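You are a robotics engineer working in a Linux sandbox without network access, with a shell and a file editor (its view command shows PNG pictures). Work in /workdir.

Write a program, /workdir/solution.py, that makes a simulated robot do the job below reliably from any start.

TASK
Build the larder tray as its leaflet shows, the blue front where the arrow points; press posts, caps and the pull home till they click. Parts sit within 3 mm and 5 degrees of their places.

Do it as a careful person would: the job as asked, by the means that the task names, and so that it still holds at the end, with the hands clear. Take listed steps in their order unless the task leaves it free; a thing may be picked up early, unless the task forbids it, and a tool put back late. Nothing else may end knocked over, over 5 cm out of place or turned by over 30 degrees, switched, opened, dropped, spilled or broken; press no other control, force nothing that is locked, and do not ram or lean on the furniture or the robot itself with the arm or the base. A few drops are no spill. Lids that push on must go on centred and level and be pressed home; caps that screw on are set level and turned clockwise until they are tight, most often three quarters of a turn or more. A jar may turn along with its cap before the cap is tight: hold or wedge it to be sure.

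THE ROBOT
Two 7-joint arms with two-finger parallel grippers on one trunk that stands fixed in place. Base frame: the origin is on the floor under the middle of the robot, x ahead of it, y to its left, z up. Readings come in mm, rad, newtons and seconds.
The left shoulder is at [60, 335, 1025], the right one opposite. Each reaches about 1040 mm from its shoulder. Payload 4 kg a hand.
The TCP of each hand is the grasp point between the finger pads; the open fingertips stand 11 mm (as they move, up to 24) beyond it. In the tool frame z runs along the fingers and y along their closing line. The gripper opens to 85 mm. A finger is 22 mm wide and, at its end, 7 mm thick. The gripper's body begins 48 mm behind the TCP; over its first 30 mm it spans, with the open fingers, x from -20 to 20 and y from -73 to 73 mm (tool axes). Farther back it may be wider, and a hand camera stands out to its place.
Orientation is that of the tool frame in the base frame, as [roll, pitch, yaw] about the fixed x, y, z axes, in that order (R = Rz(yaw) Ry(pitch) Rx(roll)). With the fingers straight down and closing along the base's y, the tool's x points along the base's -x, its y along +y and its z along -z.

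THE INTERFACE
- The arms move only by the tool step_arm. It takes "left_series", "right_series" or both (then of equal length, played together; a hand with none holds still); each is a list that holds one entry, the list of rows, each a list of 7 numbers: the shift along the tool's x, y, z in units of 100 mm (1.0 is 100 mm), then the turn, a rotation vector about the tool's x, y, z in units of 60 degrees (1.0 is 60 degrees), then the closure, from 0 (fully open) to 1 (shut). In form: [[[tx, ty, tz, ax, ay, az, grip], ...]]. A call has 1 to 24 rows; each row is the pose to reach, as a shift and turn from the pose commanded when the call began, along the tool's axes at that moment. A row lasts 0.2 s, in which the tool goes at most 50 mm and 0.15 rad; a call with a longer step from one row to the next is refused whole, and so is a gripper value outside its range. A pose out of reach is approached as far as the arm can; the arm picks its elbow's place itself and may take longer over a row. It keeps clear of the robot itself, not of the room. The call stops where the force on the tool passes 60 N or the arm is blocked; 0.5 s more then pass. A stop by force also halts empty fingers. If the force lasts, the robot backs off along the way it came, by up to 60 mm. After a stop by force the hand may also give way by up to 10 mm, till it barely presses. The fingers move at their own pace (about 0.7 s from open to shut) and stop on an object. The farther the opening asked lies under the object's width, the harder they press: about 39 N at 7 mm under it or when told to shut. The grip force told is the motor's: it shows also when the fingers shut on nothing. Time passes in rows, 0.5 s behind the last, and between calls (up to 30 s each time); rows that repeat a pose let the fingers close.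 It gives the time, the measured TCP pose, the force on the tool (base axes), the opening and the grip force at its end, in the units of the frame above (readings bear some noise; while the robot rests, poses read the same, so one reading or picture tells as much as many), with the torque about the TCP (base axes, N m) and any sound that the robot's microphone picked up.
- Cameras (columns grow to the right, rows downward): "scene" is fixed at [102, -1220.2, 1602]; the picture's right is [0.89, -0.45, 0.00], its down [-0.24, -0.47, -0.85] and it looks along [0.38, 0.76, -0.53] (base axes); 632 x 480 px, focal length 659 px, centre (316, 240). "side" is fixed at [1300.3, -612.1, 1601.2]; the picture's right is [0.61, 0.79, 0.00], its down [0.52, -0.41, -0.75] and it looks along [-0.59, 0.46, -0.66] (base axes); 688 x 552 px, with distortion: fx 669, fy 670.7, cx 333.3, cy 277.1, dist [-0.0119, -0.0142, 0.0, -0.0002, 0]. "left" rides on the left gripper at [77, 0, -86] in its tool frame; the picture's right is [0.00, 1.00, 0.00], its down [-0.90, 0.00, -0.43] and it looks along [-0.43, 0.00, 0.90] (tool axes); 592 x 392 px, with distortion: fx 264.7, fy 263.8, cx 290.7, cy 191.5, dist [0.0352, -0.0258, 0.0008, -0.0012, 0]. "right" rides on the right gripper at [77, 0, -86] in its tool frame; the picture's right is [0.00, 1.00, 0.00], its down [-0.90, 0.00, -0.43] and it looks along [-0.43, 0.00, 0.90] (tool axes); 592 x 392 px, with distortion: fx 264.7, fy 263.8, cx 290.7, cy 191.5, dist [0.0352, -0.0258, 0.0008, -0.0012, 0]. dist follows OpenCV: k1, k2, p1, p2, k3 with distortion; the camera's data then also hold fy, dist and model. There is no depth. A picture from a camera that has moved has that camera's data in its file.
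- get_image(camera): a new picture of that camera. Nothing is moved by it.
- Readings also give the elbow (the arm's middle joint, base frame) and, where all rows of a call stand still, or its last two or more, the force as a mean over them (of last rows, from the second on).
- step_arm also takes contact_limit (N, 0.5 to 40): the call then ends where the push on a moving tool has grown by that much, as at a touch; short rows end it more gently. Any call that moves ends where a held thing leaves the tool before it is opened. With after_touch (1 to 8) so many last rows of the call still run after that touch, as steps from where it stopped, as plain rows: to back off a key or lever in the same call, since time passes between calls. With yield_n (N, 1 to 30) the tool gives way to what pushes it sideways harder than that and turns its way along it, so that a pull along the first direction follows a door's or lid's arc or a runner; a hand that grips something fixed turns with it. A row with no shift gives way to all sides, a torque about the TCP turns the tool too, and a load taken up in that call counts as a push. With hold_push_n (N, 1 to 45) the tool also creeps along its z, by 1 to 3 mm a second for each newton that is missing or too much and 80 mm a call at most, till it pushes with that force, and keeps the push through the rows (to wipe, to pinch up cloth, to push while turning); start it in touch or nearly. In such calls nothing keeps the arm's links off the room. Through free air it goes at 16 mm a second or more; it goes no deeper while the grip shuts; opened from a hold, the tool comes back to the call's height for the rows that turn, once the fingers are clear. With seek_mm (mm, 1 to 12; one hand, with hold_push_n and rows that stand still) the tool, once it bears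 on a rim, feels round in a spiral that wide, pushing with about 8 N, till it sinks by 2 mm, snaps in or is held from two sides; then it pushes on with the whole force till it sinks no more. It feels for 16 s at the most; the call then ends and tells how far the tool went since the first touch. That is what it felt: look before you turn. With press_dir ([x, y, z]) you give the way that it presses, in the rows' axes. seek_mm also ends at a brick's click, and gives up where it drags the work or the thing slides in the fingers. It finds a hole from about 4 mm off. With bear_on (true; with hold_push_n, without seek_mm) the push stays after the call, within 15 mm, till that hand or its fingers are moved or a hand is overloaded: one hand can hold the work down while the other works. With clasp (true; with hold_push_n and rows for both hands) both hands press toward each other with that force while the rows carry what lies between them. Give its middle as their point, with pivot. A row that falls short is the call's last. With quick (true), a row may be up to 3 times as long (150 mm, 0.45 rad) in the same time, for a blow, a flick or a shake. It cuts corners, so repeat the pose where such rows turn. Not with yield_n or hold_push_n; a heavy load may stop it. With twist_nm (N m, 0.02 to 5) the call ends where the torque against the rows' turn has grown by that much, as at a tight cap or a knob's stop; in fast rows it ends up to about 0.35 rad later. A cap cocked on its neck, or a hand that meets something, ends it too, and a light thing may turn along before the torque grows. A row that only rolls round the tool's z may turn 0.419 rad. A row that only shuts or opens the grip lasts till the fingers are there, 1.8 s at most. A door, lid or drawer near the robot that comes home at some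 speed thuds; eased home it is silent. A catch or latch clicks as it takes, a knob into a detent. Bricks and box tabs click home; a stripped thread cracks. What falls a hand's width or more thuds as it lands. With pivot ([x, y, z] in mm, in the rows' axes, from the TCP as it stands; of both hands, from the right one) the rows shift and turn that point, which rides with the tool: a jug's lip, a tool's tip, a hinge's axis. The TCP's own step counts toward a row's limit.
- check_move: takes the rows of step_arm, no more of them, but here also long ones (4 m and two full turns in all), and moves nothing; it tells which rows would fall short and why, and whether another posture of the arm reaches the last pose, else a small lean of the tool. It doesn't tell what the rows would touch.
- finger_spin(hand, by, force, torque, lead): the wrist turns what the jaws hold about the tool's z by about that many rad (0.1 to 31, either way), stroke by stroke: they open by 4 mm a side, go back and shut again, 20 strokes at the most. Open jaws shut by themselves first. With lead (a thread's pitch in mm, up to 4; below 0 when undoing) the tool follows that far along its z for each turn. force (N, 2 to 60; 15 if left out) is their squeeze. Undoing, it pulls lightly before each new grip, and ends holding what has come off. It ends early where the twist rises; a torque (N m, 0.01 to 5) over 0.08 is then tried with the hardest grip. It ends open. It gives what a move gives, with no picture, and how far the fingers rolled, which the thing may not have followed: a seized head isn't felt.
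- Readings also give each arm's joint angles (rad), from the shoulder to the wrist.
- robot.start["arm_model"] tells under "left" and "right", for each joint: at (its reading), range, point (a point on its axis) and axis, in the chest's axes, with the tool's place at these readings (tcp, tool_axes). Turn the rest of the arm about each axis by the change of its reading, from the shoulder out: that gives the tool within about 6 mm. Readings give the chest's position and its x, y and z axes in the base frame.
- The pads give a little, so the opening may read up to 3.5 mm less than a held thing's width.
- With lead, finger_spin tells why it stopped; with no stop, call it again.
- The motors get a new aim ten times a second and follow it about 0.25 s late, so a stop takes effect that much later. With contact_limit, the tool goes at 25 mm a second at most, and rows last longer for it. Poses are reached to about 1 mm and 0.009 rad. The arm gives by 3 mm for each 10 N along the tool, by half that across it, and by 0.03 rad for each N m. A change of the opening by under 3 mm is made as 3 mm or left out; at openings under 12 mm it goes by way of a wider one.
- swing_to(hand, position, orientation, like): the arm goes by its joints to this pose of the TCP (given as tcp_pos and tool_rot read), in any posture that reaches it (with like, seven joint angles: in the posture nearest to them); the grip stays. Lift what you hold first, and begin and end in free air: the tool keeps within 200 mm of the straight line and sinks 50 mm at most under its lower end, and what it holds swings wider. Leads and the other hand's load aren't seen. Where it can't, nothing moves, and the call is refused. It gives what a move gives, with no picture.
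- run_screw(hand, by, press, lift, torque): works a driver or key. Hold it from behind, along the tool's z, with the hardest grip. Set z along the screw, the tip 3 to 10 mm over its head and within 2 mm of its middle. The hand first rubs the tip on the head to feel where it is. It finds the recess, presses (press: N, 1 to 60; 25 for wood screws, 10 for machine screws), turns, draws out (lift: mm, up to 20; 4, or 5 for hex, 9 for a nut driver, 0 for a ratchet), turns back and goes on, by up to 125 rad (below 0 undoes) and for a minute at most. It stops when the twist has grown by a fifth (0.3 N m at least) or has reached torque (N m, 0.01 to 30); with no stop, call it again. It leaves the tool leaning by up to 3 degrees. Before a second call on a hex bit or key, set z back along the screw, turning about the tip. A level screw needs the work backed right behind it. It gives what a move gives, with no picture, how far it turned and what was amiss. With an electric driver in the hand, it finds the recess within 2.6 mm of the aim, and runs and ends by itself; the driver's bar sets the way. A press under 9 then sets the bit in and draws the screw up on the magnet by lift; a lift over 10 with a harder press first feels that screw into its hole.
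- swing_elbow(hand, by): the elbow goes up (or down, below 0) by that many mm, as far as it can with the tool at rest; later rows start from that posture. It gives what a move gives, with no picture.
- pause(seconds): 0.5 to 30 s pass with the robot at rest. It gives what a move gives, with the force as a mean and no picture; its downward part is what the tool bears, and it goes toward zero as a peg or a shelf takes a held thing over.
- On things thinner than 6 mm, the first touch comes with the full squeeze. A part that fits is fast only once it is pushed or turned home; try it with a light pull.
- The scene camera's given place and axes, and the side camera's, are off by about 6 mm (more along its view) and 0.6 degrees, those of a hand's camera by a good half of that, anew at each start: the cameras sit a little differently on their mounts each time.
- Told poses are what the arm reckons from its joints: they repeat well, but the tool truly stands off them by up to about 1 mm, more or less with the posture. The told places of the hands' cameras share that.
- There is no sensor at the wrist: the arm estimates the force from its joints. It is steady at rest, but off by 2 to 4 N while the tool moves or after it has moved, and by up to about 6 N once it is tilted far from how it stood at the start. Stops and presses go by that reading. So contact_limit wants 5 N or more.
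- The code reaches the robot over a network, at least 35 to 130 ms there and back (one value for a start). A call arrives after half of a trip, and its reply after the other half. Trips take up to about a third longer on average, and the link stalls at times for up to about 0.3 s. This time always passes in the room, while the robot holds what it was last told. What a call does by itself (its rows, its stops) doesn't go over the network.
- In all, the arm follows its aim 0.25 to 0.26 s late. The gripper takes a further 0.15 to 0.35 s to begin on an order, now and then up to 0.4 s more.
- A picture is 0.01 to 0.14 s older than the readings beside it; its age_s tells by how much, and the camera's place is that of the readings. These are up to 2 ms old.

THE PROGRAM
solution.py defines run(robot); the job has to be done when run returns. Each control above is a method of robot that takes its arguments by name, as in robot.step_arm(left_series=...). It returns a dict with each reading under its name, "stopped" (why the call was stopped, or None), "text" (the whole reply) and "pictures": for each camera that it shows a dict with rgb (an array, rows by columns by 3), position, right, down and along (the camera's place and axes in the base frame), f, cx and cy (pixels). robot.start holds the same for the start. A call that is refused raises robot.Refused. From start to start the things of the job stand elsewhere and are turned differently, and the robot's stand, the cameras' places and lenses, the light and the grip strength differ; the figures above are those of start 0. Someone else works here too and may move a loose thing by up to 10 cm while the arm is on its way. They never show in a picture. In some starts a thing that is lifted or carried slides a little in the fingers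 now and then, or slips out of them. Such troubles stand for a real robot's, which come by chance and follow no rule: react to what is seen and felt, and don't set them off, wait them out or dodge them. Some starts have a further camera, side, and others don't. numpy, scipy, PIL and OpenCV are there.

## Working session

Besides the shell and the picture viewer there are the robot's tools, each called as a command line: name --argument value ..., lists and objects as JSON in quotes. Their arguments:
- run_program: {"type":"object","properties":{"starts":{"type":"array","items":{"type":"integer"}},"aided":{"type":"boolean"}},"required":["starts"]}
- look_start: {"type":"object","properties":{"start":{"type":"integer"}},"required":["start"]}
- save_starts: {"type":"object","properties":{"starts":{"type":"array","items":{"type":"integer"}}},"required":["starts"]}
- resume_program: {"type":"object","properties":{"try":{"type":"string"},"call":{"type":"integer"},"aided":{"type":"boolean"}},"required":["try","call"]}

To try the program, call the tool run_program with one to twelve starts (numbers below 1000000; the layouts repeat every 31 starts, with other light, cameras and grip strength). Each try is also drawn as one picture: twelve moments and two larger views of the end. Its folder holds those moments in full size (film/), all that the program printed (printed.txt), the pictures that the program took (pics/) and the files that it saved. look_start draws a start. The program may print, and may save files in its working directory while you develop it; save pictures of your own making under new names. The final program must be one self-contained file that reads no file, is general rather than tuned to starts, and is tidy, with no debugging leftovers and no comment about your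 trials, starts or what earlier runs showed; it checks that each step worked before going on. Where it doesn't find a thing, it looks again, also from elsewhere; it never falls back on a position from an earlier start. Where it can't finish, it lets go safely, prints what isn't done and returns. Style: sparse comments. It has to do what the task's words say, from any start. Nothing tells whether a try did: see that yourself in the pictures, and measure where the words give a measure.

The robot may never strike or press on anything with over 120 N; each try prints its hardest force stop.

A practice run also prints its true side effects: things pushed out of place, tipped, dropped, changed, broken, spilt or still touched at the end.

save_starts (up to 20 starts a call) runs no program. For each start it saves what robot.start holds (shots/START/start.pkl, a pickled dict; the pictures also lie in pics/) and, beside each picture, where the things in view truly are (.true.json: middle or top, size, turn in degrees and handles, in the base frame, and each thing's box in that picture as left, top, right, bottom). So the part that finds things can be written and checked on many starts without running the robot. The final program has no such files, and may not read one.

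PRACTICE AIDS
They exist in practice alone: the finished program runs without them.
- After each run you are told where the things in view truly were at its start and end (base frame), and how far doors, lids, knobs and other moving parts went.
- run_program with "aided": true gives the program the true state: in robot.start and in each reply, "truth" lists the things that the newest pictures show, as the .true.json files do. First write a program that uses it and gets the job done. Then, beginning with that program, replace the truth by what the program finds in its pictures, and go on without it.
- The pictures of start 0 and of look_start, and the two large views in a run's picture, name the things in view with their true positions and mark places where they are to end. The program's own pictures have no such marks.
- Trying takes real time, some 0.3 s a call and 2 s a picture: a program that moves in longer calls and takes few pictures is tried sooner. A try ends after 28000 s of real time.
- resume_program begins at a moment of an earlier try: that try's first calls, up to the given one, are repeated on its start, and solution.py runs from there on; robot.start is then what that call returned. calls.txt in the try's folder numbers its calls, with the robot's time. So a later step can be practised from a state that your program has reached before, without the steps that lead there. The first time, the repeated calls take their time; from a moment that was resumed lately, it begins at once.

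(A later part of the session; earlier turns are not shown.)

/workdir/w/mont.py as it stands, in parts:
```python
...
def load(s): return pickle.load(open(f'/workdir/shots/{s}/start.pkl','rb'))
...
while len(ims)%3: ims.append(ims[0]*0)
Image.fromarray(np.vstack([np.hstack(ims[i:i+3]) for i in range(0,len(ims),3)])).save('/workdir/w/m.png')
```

View /workdir/w/a.png

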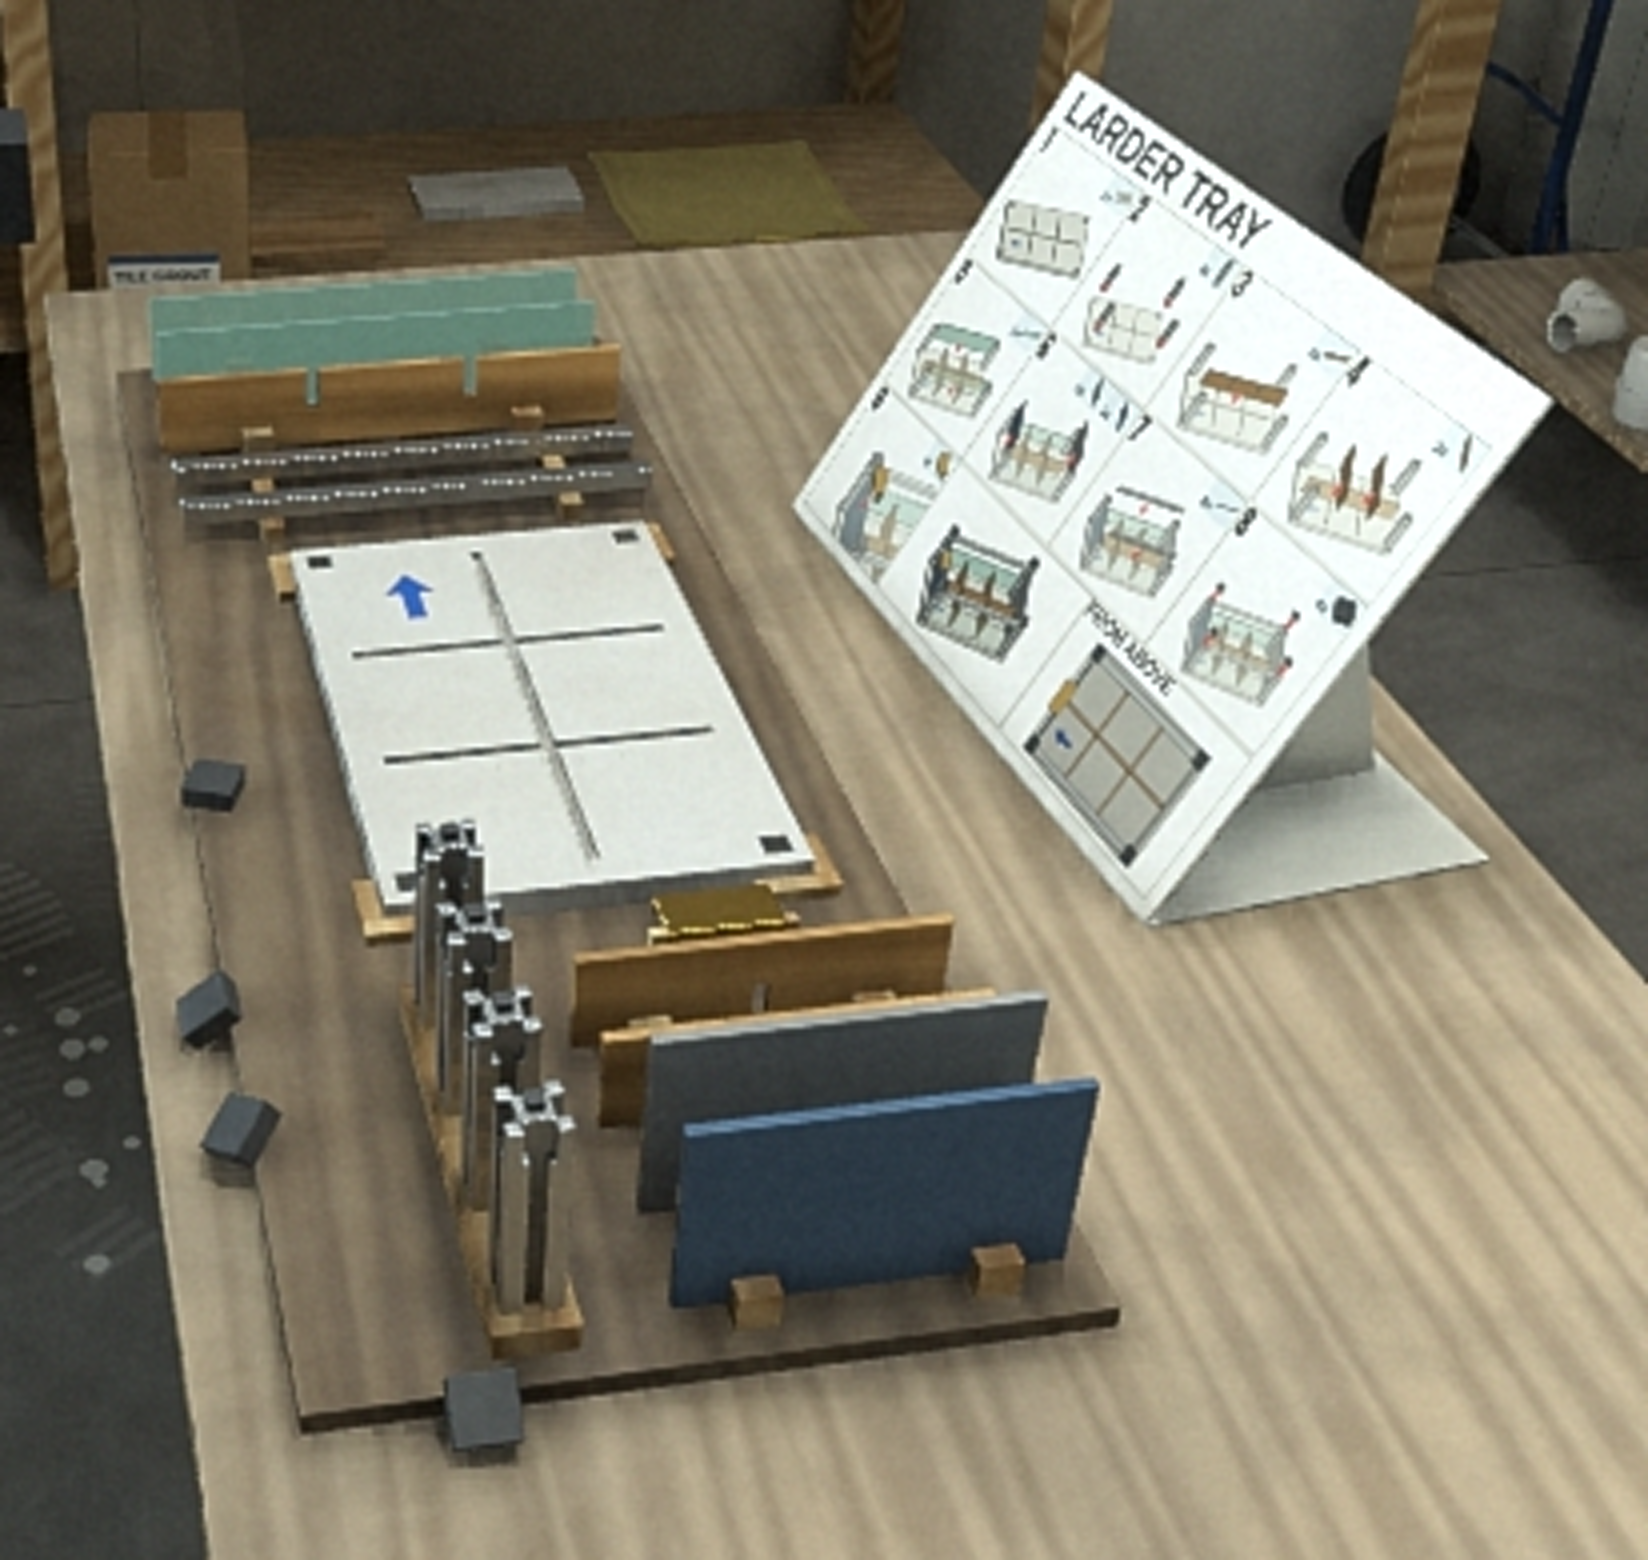

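```bash
cd /workdir; python3 - <<'E'
import pickle,numpy as np
S=pickle.load(open('shots/4/start.pkl','rb'))
p=S['pictures']['scene']
def ray(u,v):
    u=u/4+220; v=v/4+70
    return np.array(p['right'])*(u-p['cx'])/p['f']+np.array(p['down'])*(v-p['cy'])/p['f']+np.array(p['along'])
def hit(u,v,ax,z):
    r=ray(u,v); o=np.array(p['position']); return (o+r*(z-o[ax])/r[ax]).round(0)
a=hit(1150,922,2,740); b=hit(793,505,2,740); print(a,b,hit(1487,857,2,740))
print(hit(1553,402,1,a[1]),hit(1076,71,1,b[1]))
print('base',[hit(u,v,2,766) for u,v in [(293,551),(643,522),(812,860),(383,906)]])
print('sock',[hit(u,v,2,766) for u,v in [(320,562),(625,537),(775,843),(408,880)]])
print('board',[hit(u,v,2,752) for u,v in [(302,1416),(1118,1308),(120,371)]])
print('pull',hit(720,905,2,775))
E
```

```text
[ 985. -120.  740.] [937. 305. 740.] [1173.  -99.  740.]
[1123. -120. 1009.] [1079.  305. 1009.]
base [array([618., 256., 766.]), array([827., 256., 766.]), array([826., -78., 766.]), array([616., -79., 766.])]
sock [array([632., 241., 766.]), array([812., 240., 766.]), array([812., -62., 766.]), array([631., -62., 766.])]
board [array([ 538., -363.,  752.]), array([ 864., -362.,  752.]), array([539., 535., 752.])]
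pull [ 769. -116.  775.]
```

```bash
cd /workdir; cat > w/lib0.py <<'E'
import pickle, os, math
import numpy as np
from scipy.spatial.transform import Rotation as Rot

DOWN = np.diag([-1.0, 1.0, -1.0])
CAM_AT = np.array([77.0, 0.0, -86.0])
def rz(a): return Rot.from_euler('z', a, degrees=True).as_matrix()
def ry(a): return Rot.from_euler('y', a, degrees=True).as_matrix()
def rx(a): return Rot.from_euler('x', a, degrees=True).as_matrix()

class Arm:
    def __init__(s, robot, name):
        s.robot, s.name, s.grip = robot, name, 0.0
        s.take(robot.start); s.sync(); s.n = 0
    def take(s, r):
        s.r = r
        s.p = np.array(r[s.name + '_tcp_pos']); s.R = Rot.from_euler('xyz', r[s.name + '_tool_rot']).as_matrix()
        s.f = np.array(r[s.name + '_ft_force']); s.q = np.array(r[s.name + '_joint angles'])
    def sync(s): s.cp, s.cR = s.p.copy(), s.R.copy()
    def move(s, p=None, R=None, grip=None, step=45, **kw):
        p = s.cp if p is None else np.array(p, float); R = s.cR if R is None else R
        if grip is not None: s.grip = grip
        while True:
            d = s.cR.T @ (p - s.cp); w = Rot.from_matrix(s.cR.T @ R).as_rotvec()
            n = max(1, math.ceil(max(np.linalg.norm(d) / step, np.linalg.norm(w) / 0.14)))
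            m = min(n, 24)
            rows = [[*(d * i / n / 100), *(w * i / n / (math.pi / 3)), s.grip] for i in range(1, m + 1)]
            r = s.robot.step_arm(**{s.name + '_series': [[[float(v) for v in x] for x in rows]]}, **kw)
            s.take(r)
            s.cp = s.cp + s.cR @ (d * m / n); s.cR = s.cR @ Rot.from_rotvec(w * m / n).as_matrix()
            if r['stopped'] or np.linalg.norm(s.p - s.cp) > 6:
                print('STOP', r['text']); s.sync(); return r
            if m == n: return r
    def shot(s, tag):
        r = s.robot.get_image(camera=s.name)
        pic = r['pictures'][s.name]
        pickle.dump({'pic': pic, 'p': s.p, 'R': s.R, 'truth': r.get('truth')}, open(f'{tag}.pkl', 'wb'))
        print(tag, s.p, s.cp.round(1), s.q)
        return r
    def view(s, tag, target, R, dist):
        along = R @ np.array([-0.4306, 0, 0.9026])
        s.move(np.array(target) - along * dist - R @ CAM_AT, R)
        return s.shot(tag)
E
cat > w/ex1.py <<'E'
def run(robot):
    print(os.getcwd(), os.path.exists('/workdir/w/lib0.py'), [a for a in dir(robot) if a[0] != '_'])
    L = Arm(robot, 'left'); Rr = Arm(robot, 'right')
    r = Rr.move([400, -400, 1100]); print(r['text'], r.keys(), list(r['pictures']))
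    R = ry(-37) @ DOWN
    r = L.view('leaf_all', [1030, 90, 880], R, 330); print(r['text'], r.keys())
    k = 0
    for t in (0.78, 0.48, 0.2):
        for y in (230, 90, -50):
            x0 = 985 - (y + 120) / 425 * 48
            L.view(f'leaf_{k}', [x0 + 140 * t, y, 740 + 269 * t], R, 175); k += 1
    L.move([600, 90, 1000], DOWN)
    L.view('base', [720, 88, 766], DOWN, 250)
    L.view('base2', [720, 88, 766], ry(25) @ DOWN, 250)
    L.view('left', [695, 390, 766], ry(25) @ DOWN, 260)
    L.move([500, 400, 1050], DOWN)
    Rr.view('right', [720, -240, 800], ry(25) @ DOWN, 260)
E
cat w/lib0.py w/ex1.py > solution.py
```

```text
(no output)
```

run_program --starts '[4]' --aided true

```text
start 4: the program ran to its end; ended at 38 s after 31 calls; force stops 0; side effects: none; picture: runs/004_start4/film.png
truly, at the start (base frame, mm): side pane middle [695.0, 490.0, 785.0], turned 0.0 degrees; gallery rail middle [695.0, 335.0, 770.0], turned 0.0 degrees; side pane middle [695.0, 440.0, 785.0], turned 0.0 degrees; gallery rail middle [695.0, 287.0, 770.0], turned 0.0 degrees; front panel middle [763.0, -348.0, 803.0], turned -90.0 degrees; back panel middle [763.0, -296.0, 803.0], turned -90.0 degrees; long divider middle [695.0, 388.0, 781.0], turned 0.0 degrees; cross divider middle [763.0, -244.0, 781.0], turned -90.0 degrees; cross divider middle [763.0, -192.0, 781.0], turned -90.0 degrees; corner post middle [625.0, -171.0, 811.0], turned -90.0 degrees; post cap middle [521.0, -139.0, 753.0], turned 90.0 degrees; corner post middle [625.0, -227.0, 811.0], turned -90.0 degrees; post cap middle [542.0, 27.0, 758.0], turned -22.0 degrees; corner post middle [625.0, -283.0, 811.0], turned -90.0 degrees; post cap middle [526.0, -222.0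, 756.0], turned -130.0 degrees; corner post middle [625.0, -339.0, 811.0], turned -90.0 degrees
truly, at the end (base frame, mm): side pane middle [695.0, 490.0, 785.0], turned 0.0 degrees; gallery rail middle [695.0, 335.0, 770.0], turned 0.0 degrees; side pane middle [695.0, 440.0, 785.0], turned 0.0 degrees; gallery rail middle [695.0, 287.0, 770.0], turned 0.0 degrees; front panel middle [763.0, -348.0, 803.0], turned -90.0 degrees; back panel middle [763.0, -296.0, 803.0], turned -90.0 degrees; long divider middle [695.0, 388.0, 781.0], turned 0.0 degrees; cross divider middle [763.0, -244.0, 781.0], turned -90.0 degrees; cross divider middle [763.0, -192.0, 781.0], turned -90.0 degrees; corner post middle [625.0, -171.0, 811.0], turned -90.0 degrees; post cap middle [521.0, -139.0, 753.0], turned 90.0 degrees; corner post middle [625.0, -227.0, 811.0], turned -90.0 degrees; post cap middle [542.0, 27.0, 758.0], turned -22.0 degrees; corner post middle [625.0, -283.0, 811.0], turned -90.0 degrees; post cap middle [526.0, -222.0, 756.0], turned -130.0 degrees; corner post middle [625.0, -339.0, 811.0], turned -90.0 degrees
_ft_force: [1.3, 0.4, -0.3]
right_ft_torque: [0.0, 0.16, -0.13]
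right_opening: 85.2
right_finger_force: 0.0
right_joint angles: [-1.215, 0.267, -1.286, 1.573, 0.258, 1.494, 3.058]
right_elbow: [87.0, -431.8, 1432.0]
left joints allow a turn about the tool's z of: [0.175, -5.76]
chest position: [-0.0, -0.1, 1024.7]
chest axes: [[1.0, 0.0, 0.0], [0.0, 1.0, 0.0], [0.0, 0.0, 1.0]]
base2 [700.6  89.1 905.5] [700.6  89.1 905.5] [ 0.316  1.255 -0.419  0.159  0.368  1.815  2.749]
STOP t: 31.2
left_tcp_pos: [702.9, 143.5, 906.6]
left_tool_rot: [-3.14, -0.138, 3.141]
left_ft_force: [-0.1, -0.3, 0.0]
left_ft_torque: [-0.03, 0.03, 0.16]
left_opening: 85.2
left_finger_force: 0.1
left_joint angles: [0.253, 1.314, -0.986, 0.051, 0.932, 1.93, 2.833]
left_elbow: [454.9, 236.9, 1137.0]
left hand out of reach, approached as far as the arm can: row 2 (row 2: joint 4 at its end (1 is at the shoulder); short by 32.0 mm and 0.052 rad)
right_tcp_pos: [399.7, -400.2, 1100.1]
right_tool_rot: [3.142, 0.0, 3.14]
right_ft_force: [1.6, 0.3, 1.0]
right_ft_torque: [-0.08, 0.11, -0.07]
right_opening: 85.2
right_finger_force: 0.0
right_joint angles: [-1.215, 0.267, -1.286, 1.573, 0.258, 1.494, 3.058]
right_elbow: [87.0, -431.8, 1432.0]
left joints allow a turn about the tool's z of: [0.175, -5.76]
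chest position: [-0.0, -0.1, 1024.7]
chest axes: [[1.0, 0.0, 0.0], [0.0, 1.0, 0.0], [0.0, 0.0, 1.0]]
left [702.9 143.5 906.6] [702.9 143.5 906.6] [ 0.253  1.314 -0.986  0.051  0.932  1.93   2.833]
STOP t: 38.0
left_tcp_pos: [500.1, 399.3, 1049.5]
left_tool_rot: [-3.138, -0.001, -3.136]
left_ft_force: [-0.6, 0.9, 0.2]
left_ft_torque: [-0.29, 0.03, 0.15]
left_opening: 85.2
left_finger_force: 0.0
left_joint angles: [-0.883, 0.689, -1.384, 1.41, 0.672, 1.576, 2.693]
left_elbow: [218.9, 540.0, 1353.0]
right_tcp_pos: [640.6, -290.5, 996.8]
right_tool_rot: [-3.14, -0.297, 3.136]
right_ft_force: [-0.8, -1.0, 2.1]
right_ft_torque: [0.06, -0.16, -0.1]
right_opening: 85.2
right_finger_force: 0.0
right_joint angles: [-0.01, 1.063, -0.447, 0.349, 0.349, 2.051, 2.981]
right_elbow: [425.8, -339.9, 1232.0]
right hand out of reach, approached as far as the arm can: row 7 (row 7: joint 6 at its end (1 is at the shoulder); short by 7.0 mm and 0.017 rad)
right joints allow a turn about the tool's z of: [6.283, 0.0]
chest position: [-0.0, -0.1, 1024.7]
chest axes: [[1.0, 0.0, 0.0], [0.0, 1.0, 0.0], [0.0, 0.0, 1.0]]
right [ 640.6 -290.5  996.8] [ 640.6 -290.5  996.8] [-0.01   1.063 -0.447  0.349  0.349  2.051  2.981]
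```

```bash
cd /workdir; ls -R runs/004_start4 | head -80; head -120 runs/004_start4/printed.txt; cat runs/004_start4/calls.txt | head -40
```

```text
runs/004_start4:
base.pkl
base2.pkl
calls.txt
film
film.png
leaf_0.pkl
leaf_1.pkl
leaf_2.pkl
leaf_3.pkl
leaf_4.pkl
leaf_5.pkl
leaf_6.pkl
leaf_7.pkl
leaf_8.pkl
leaf_all.pkl
left.pkl
pics
printed.txt
right.pkl
solution.py

runs/004_start4/film:
00_0s.png
01_7s.png
02_7s.png
03_13s.png
04_18s.png
05_18s.png
06_24s.png
07_24s.png
08_31s.png
09_38s.png
10_38s.png
11_38s.png

runs/004_start4/pics:
000_left.json
000_left.png
000_right.json
000_right.png
000_scene.json
000_scene.png
000_side.json
000_side.png
003_left.json
003_left.png
006_left.json
006_left.png
008_left.json
008_left.png
010_left.json
010_left.png
012_left.json
012_left.png
015_left.json
015_left.png
017_left.json
017_left.png
019_left.json
019_left.png
022_left.json
022_left.png
024_left.json
024_left.png
028_left.json
028_left.png
030_left.json
030_left.png
033_left.json
033_left.png
037_right.json
037_right.png
/workdir/runs/004_start4 True ['Refused', 'start']
t: 2.1
left_tcp_pos: [432.0, 157.7, 1059.2]
left_tool_rot: [-3.141, 0.0, 3.141]
left_ft_force: [0.0, 0.5, 0.0]
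left_ft_torque: [-0.09, 0.15, 0.17]
left_opening: 85.2
left_finger_force: 0.1
left_joint angles: [-0.084, 0.321, -0.709, 1.513, 0.211, 1.386, 2.503]
left_elbow: [187.9, 347.9, 1425.0]
right_tcp_pos: [399.4, -400.6, 1100.4]
right_tool_rot: [3.14, 0.002, 3.14]
right_ft_force: [1.7, 0.2, 2.5]
right_ft_torque: [-0.07, 0.31, -0.03]
right_opening: 85.2
right_finger_force: 0.1
right_joint angles: [-1.222, 0.267, -1.29, 1.574, 0.257, 1.492, 3.061]
right_elbow: [87.0, -431.8, 1432.0]
right joints allow a turn about the tool's z of: [6.283, -0.873]
chest position: [-0.0, -0.1, 1024.7]
chest axes: [[1.0, -0.0001, 0.0], [0.0001, 1.0, 0.0], [0.0, 0.0, 1.0]] dict_keys(['stopped', 'text', 't', 'left_tcp_pos', 'left_tool_rot', 'left_ft_force', 'left_ft_torque', 'left_opening', 'left_finger_force', 'left_joint angles', 'left_elbow', 'right_tcp_pos', 'right_tool_rot', 'right_ft_force', 'right_ft_torque', 'right_opening', 'right_finger_force', 'right_joint angles', 'right_elbow', "right joints allow a turn about the tool's z of", 'chest position', 'chest axes', 'truth', 'pictures']) []
leaf_all [ 850.5   89.7 1010.2] [ 850.5   90.  1010. ] [ 0.243  0.97  -0.457  0.681  0.733  1.002  2.506]
taken dict_keys(['stopped', 'text', 'taken', 'truth', 'pictures'])
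STOP t: 6.8
left_tcp_pos: [922.2, 153.6, 1008.7]
left_tool_rot: [-3.14, 0.647, -3.141]
left_ft_force: [0.1, 1.7, 0.3]
left_ft_torque: [-0.15, 0.14, 0.19]
left_opening: 85.2
left_finger_force: 0.1
left_joint angles: [0.251, 1.253, -0.504, 0.021, 0.667, 1.244, 2.878]
left_elbow: [447.9, 237.0, 1159.0]
left hand out of reach, approached as far as the arm can: row 3 (row 3: joint 4 at its end (1 is at the shoulder); short by 33.0 mm and 0.0 rad)
right_tcp_pos: [399.5, -400.1, 1100.3]
right_tool_rot: [3.142, 0.0, 3.14]
right_ft_force: [0.5, 0.8, 2.6]
right_ft_torque: [-0.16, 0.01, -0.03]
right_opening: 85.2
right_finger_force: 0.2
right_joint angles: [-1.216, 0.267, -1.288, 1.574, 0.257, 1.494, 3.06]
right_elbow: [87.0, -431.8, 1432.0]
left joints allow a turn about the tool's z of: [0.175, -5.934]
chest position: [-0.0, -0.1, 1024.7]
chest axes: [[1.0, 0.0, 0.0], [0.0, 1.0, 0.0], [0.0, 0.0, 1.0]]
leaf_0 [ 922.2  153.6 1008.7] [ 922.2  153.6 1008.7] [ 0.251  1.253 -0.504  0.021  0.667  1.244  2.878]
STOP t: 7.9
left_tcp_pos: [923.4, 153.2, 1008.6]
left_tool_rot: [-3.14, 0.651, -3.14]
left_ft_force: [-0.2, 0.9, 0.1]
left_ft_torque: [-0.09, 0.19, 0.26]
left_opening: 85.2
left_finger_force: 0.2
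left_joint angles: [0.251, 1.253, -0.504, 0.019, 0.667, 1.239, 2.878]
left_elbow: [447.9, 237.0, 1159.0]
left hand out of reach, approached as far as the arm can: row 1 (row 1: joint 4 at its end (1 is at the shoulder); short by 40.0 mm and 0.0 rad)
right_tcp_pos: [399.4, -400.2, 1100.3]
right_tool_rot: [3.142, 0.0, 3.14]
right_ft_force: [0.6, 0.7, 2.5]
right_ft_torque: [-0.18, 0.0, -0.04]
right_opening: 85.2
right_finger_force: 0.0
right_joint angles: [-1.216, 0.267, -1.288, 1.574, 0.257, 1.494, 3.06]
right_elbow: [87.0, -431.8, 1432.0]
left joints allow a turn about the tool's z of: [0.175, -5.934]
chest position: [-0.0, -0.1, 1024.7]
chest axes: [[1.0, 0.0, 0.0], [0.0, 1.0, 0.0], [0.0, 0.0, 1.0]]
leaf_1 [ 923.4  153.2 1008.6] [ 923.4  153.2 1008.6] [ 0.251  1.253 -0.504  0.019  0.667  1.239  2.878]
STOP t: 9.0
left_tcp_pos: [924.3, 150.3, 1007.7]
left_tool_rot: [-3.138, 0.656, -3.14]
left_ft_force: [-0.5, 2.5, -0.1]
left_ft_torque: [-0.31, 0.12, -0.05]
left_opening: 85.2
left_finger_force: 0.1
left_joint angles: [0.255, 1.257, -0.503, 0.019, 0.667, 1.232, 2.873]
left_elbow: [447.9, 234.8, 1158.1]
left hand out of reach, approached as far as the arm can: row 1 (row 1: joint 4 at its end (1 is at the shoulder); short by 37.0 mm and 0.0 rad)
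right_tcp_pos: [399.4, -400.2, 1100.3]
right_tool_rot: [3.142, 0.0, 3.14]
right_ft_force: [0.6, 0.7, 2.5]
right_ft_torque: [-0.15, -0.02, -0.05]
right_opening: 85.2
right_finger_force: 0.1
right_joint angles: [-1.216, 0.267, -1.288, 1.574, 0.257, 1.494, 3.06]
right_elbow: [87.0, -431.8, 1432.0]
left joints allow a turn about the tool's z of: [0.175, -5.76]
chest position: [-0.0, -0.1, 1024.7]
chest axes: [[1.0, 0.0, 0.0], [0.0, 1.0, 0.0], [0.0, 0.0, 1.0]]
leaf_2 [ 924.3  150.3 1007.7] [ 924.3  150.3 1007.7] [ 0.255  1.257 -0.503  0.019  0.667  1.232  2.873]
STOP t: 11.2
left_tcp_pos: [949.1, 196.7, 960.5]
left_tool_rot: [-3.137, 0.658, -3.14]
left_ft_force: [0.1, 0.7, -0.6]
left_ft_torque: [-0.23, 0.29, 0.16]
left_opening: 85.2
left_finger_force: 0.0
left_joint angles: [0.183, 1.321, -0.429, 0.019, 0.552, 1.155, 2.937]
left_elbow: [460.8, 262.0, 1131.1]
left hand out of reach, approached as far as the arm can: row 2 (row 2: joint 4 at its end (1 is at the shoulder); short by 11.0 mm and 0.0 rad)
right_tcp_pos: [399.4, -400.2, 1100.3]
right_tool_rot: [3.142, 0.0, 3.14]
right_ft_force: [0.3, 0.2, 2.1]
right_ft_torque: [-0.05, 0.03, -0.12]
right_opening: 85.2
right_finger_force: 0.1
right_joint angles: [-1.216, 0.267, -1.288, 1.574, 0.257, 1.494, 3.06]
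right_elbow: [87.0, -431.8, 1432.0]
left joints allow a turn about the tool's z of: [0.0, -5.934]
chest position: [-0.0, -0.1, 1024.7]
chest axes: [[1.0, 0.0, 0.0], [0.0, 1.0, 0.0], [0.0, 0.0, 1.0]]
leaf_3 [949.1 196.7 960.5] [949.1 196.7 960.5] [ 0.183  1.321 -0.429  0.019  0.552  1.155  2.937]
STOP t: 12.6
left_tcp_pos: [950.3, 188.2, 957.8]
left_tool_rot: [-3.135, 0.665, -3.138]
left_ft_force: [-0.6, 1.0, -0.8]
left_ft_torque: [-0.18, 0.0, 0.26]
left_opening: 85.2
left_finger_force: 0.0
left_joint angles: [0.188, 1.316, -0.422, 0.051, 0.557, 1.127, 2.913]
left_elbow: [460.0, 259.9, 1134.0]
1 2.1 s step_arm
2 4.9 s step_arm
3 5.0 s get_image
4 6.8 s step_arm
5 6.9 s get_image
6 7.9 s step_arm
7 8.0 s get_image
8 9.0 s step_arm
9 9.1 s get_image
10 11.2 s step_arm
11 11.4 s get_image
12 12.6 s step_arm
13 12.7 s get_image
14 13.9 s step_arm
15 14.0 s get_image
16 16.4 s step_arm
17 16.5 s get_image
18 18.4 s step_arm
19 18.5 s get_image
20 20.3 s step_arm
21 20.4 s get_image
22 24.0 s step_arm
23 25.9 s step_arm
24 26.1 s get_image
25 27.2 s step_arm
26 27.4 s get_image
27 31.2 s step_arm
28 31.4 s get_image
29 35.0 s step_arm
30 38.0 s step_arm
31 38.1 s get_image
```

View /workdir/runs/004_start4/film.png

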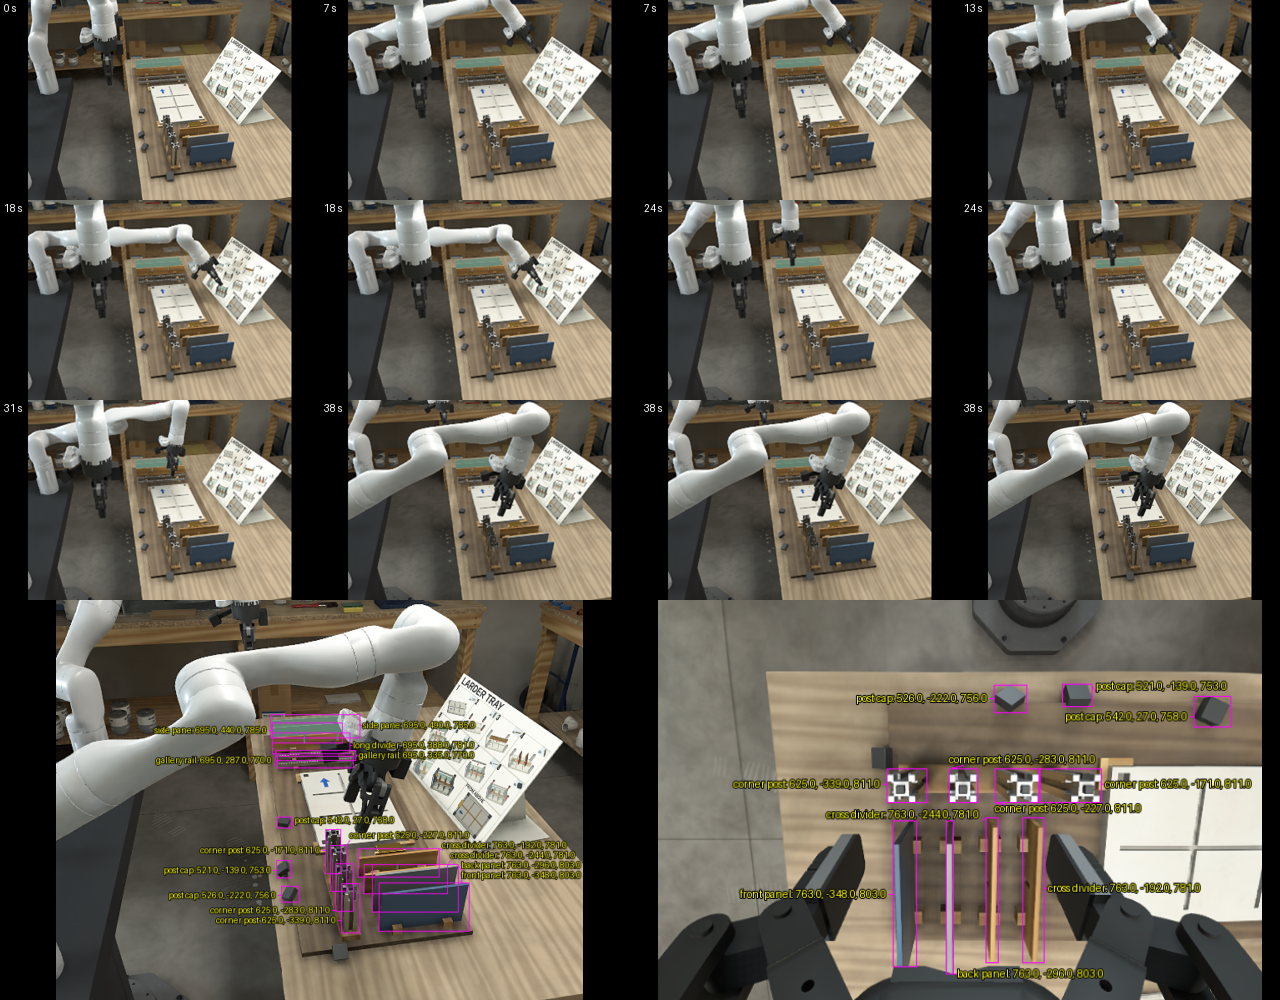

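```bash
cd /workdir; cat > w/show.py <<'E'
import sys,pickle,numpy as np,cv2
from PIL import Image
d=sys.argv[1]; sc=float(sys.argv[2]); ims=[]
for t in sys.argv[3:]:
    a=np.array(pickle.load(open(f'{d}/{t}.pkl','rb'))['pic']['rgb'])[::-1,::-1]
    a=cv2.resize(a,None,fx=sc,fy=sc,interpolation=cv2.INTER_CUBIC); cv2.putText(a,t,(5,25),0,0.8,(255,255,0),2); ims.append(a)
n=max(1,int(1900//ims[0].shape[1]))
n=min(n,len(ims))
while len(ims)%n: ims.append(ims[0]*0)
Image.fromarray(np.vstack([np.hstack(ims[i:i+n]) for i in range(0,len(ims),n)])).save('/workdir/w/m.png')
E
python3 w/show.py runs/004_start4 1.6 leaf_all leaf_0 leaf_3 leaf_6 leaf_7 leaf_8
```

```text
(no output)
```

View /workdir/w/m.png

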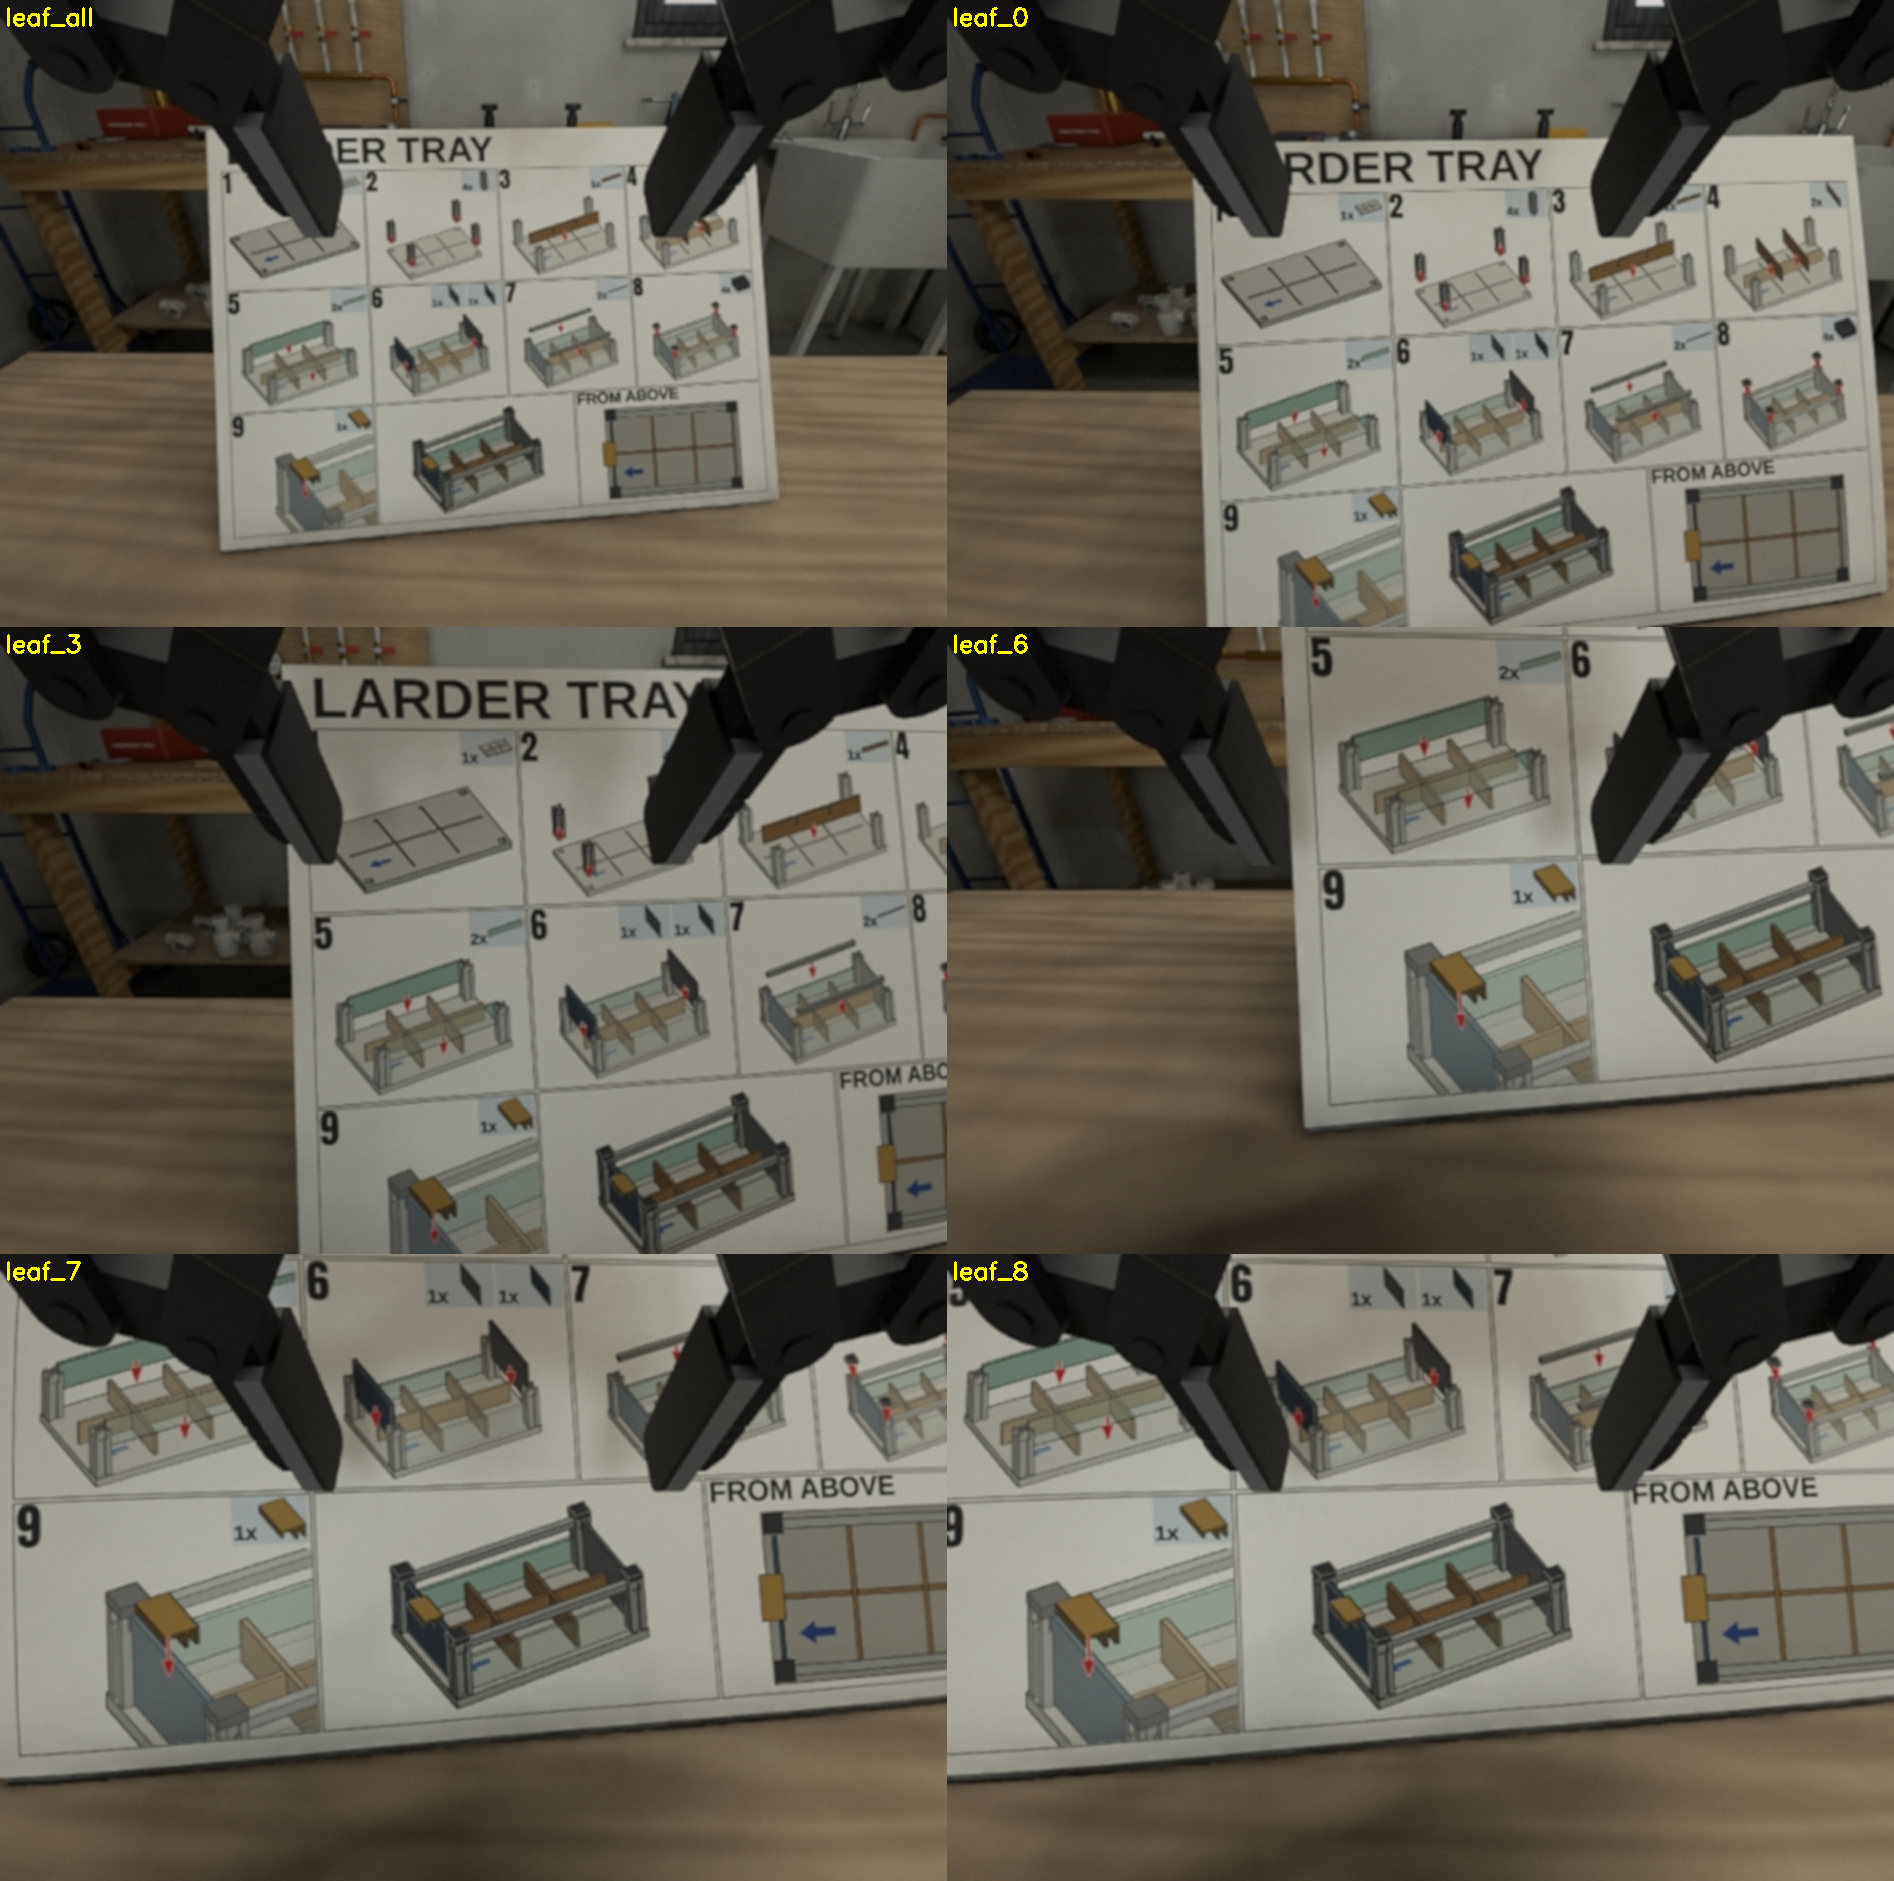

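```bash
cd /workdir; python3 - <<'E'
import pickle,numpy as np,cv2
from PIL import Image
def L(t): return np.array(pickle.load(open(f'runs/004_start4/{t}.pkl','rb'))['pic']['rgb'])[::-1,::-1]
def up(a,s): 
    a=cv2.resize(a,None,fx=s,fy=s,interpolation=cv2.INTER_CUBIC).astype(float)
    a=a+1.0*(a-cv2.GaussianBlur(a,(0,0),s*1.0))
    return np.clip(a*1.5,0,255).astype(np.uint8)
a=up(L('leaf_7')[145:315,40:430],4.8)
b=up(L('leaf_8')[110:280,202:592],4.8)
Image.fromarray(np.vstack([a,b])).save('w/a.png')
E
python3 w/show.py runs/004_start4 1.6 base base2 left right
```

```text
(no output)
```

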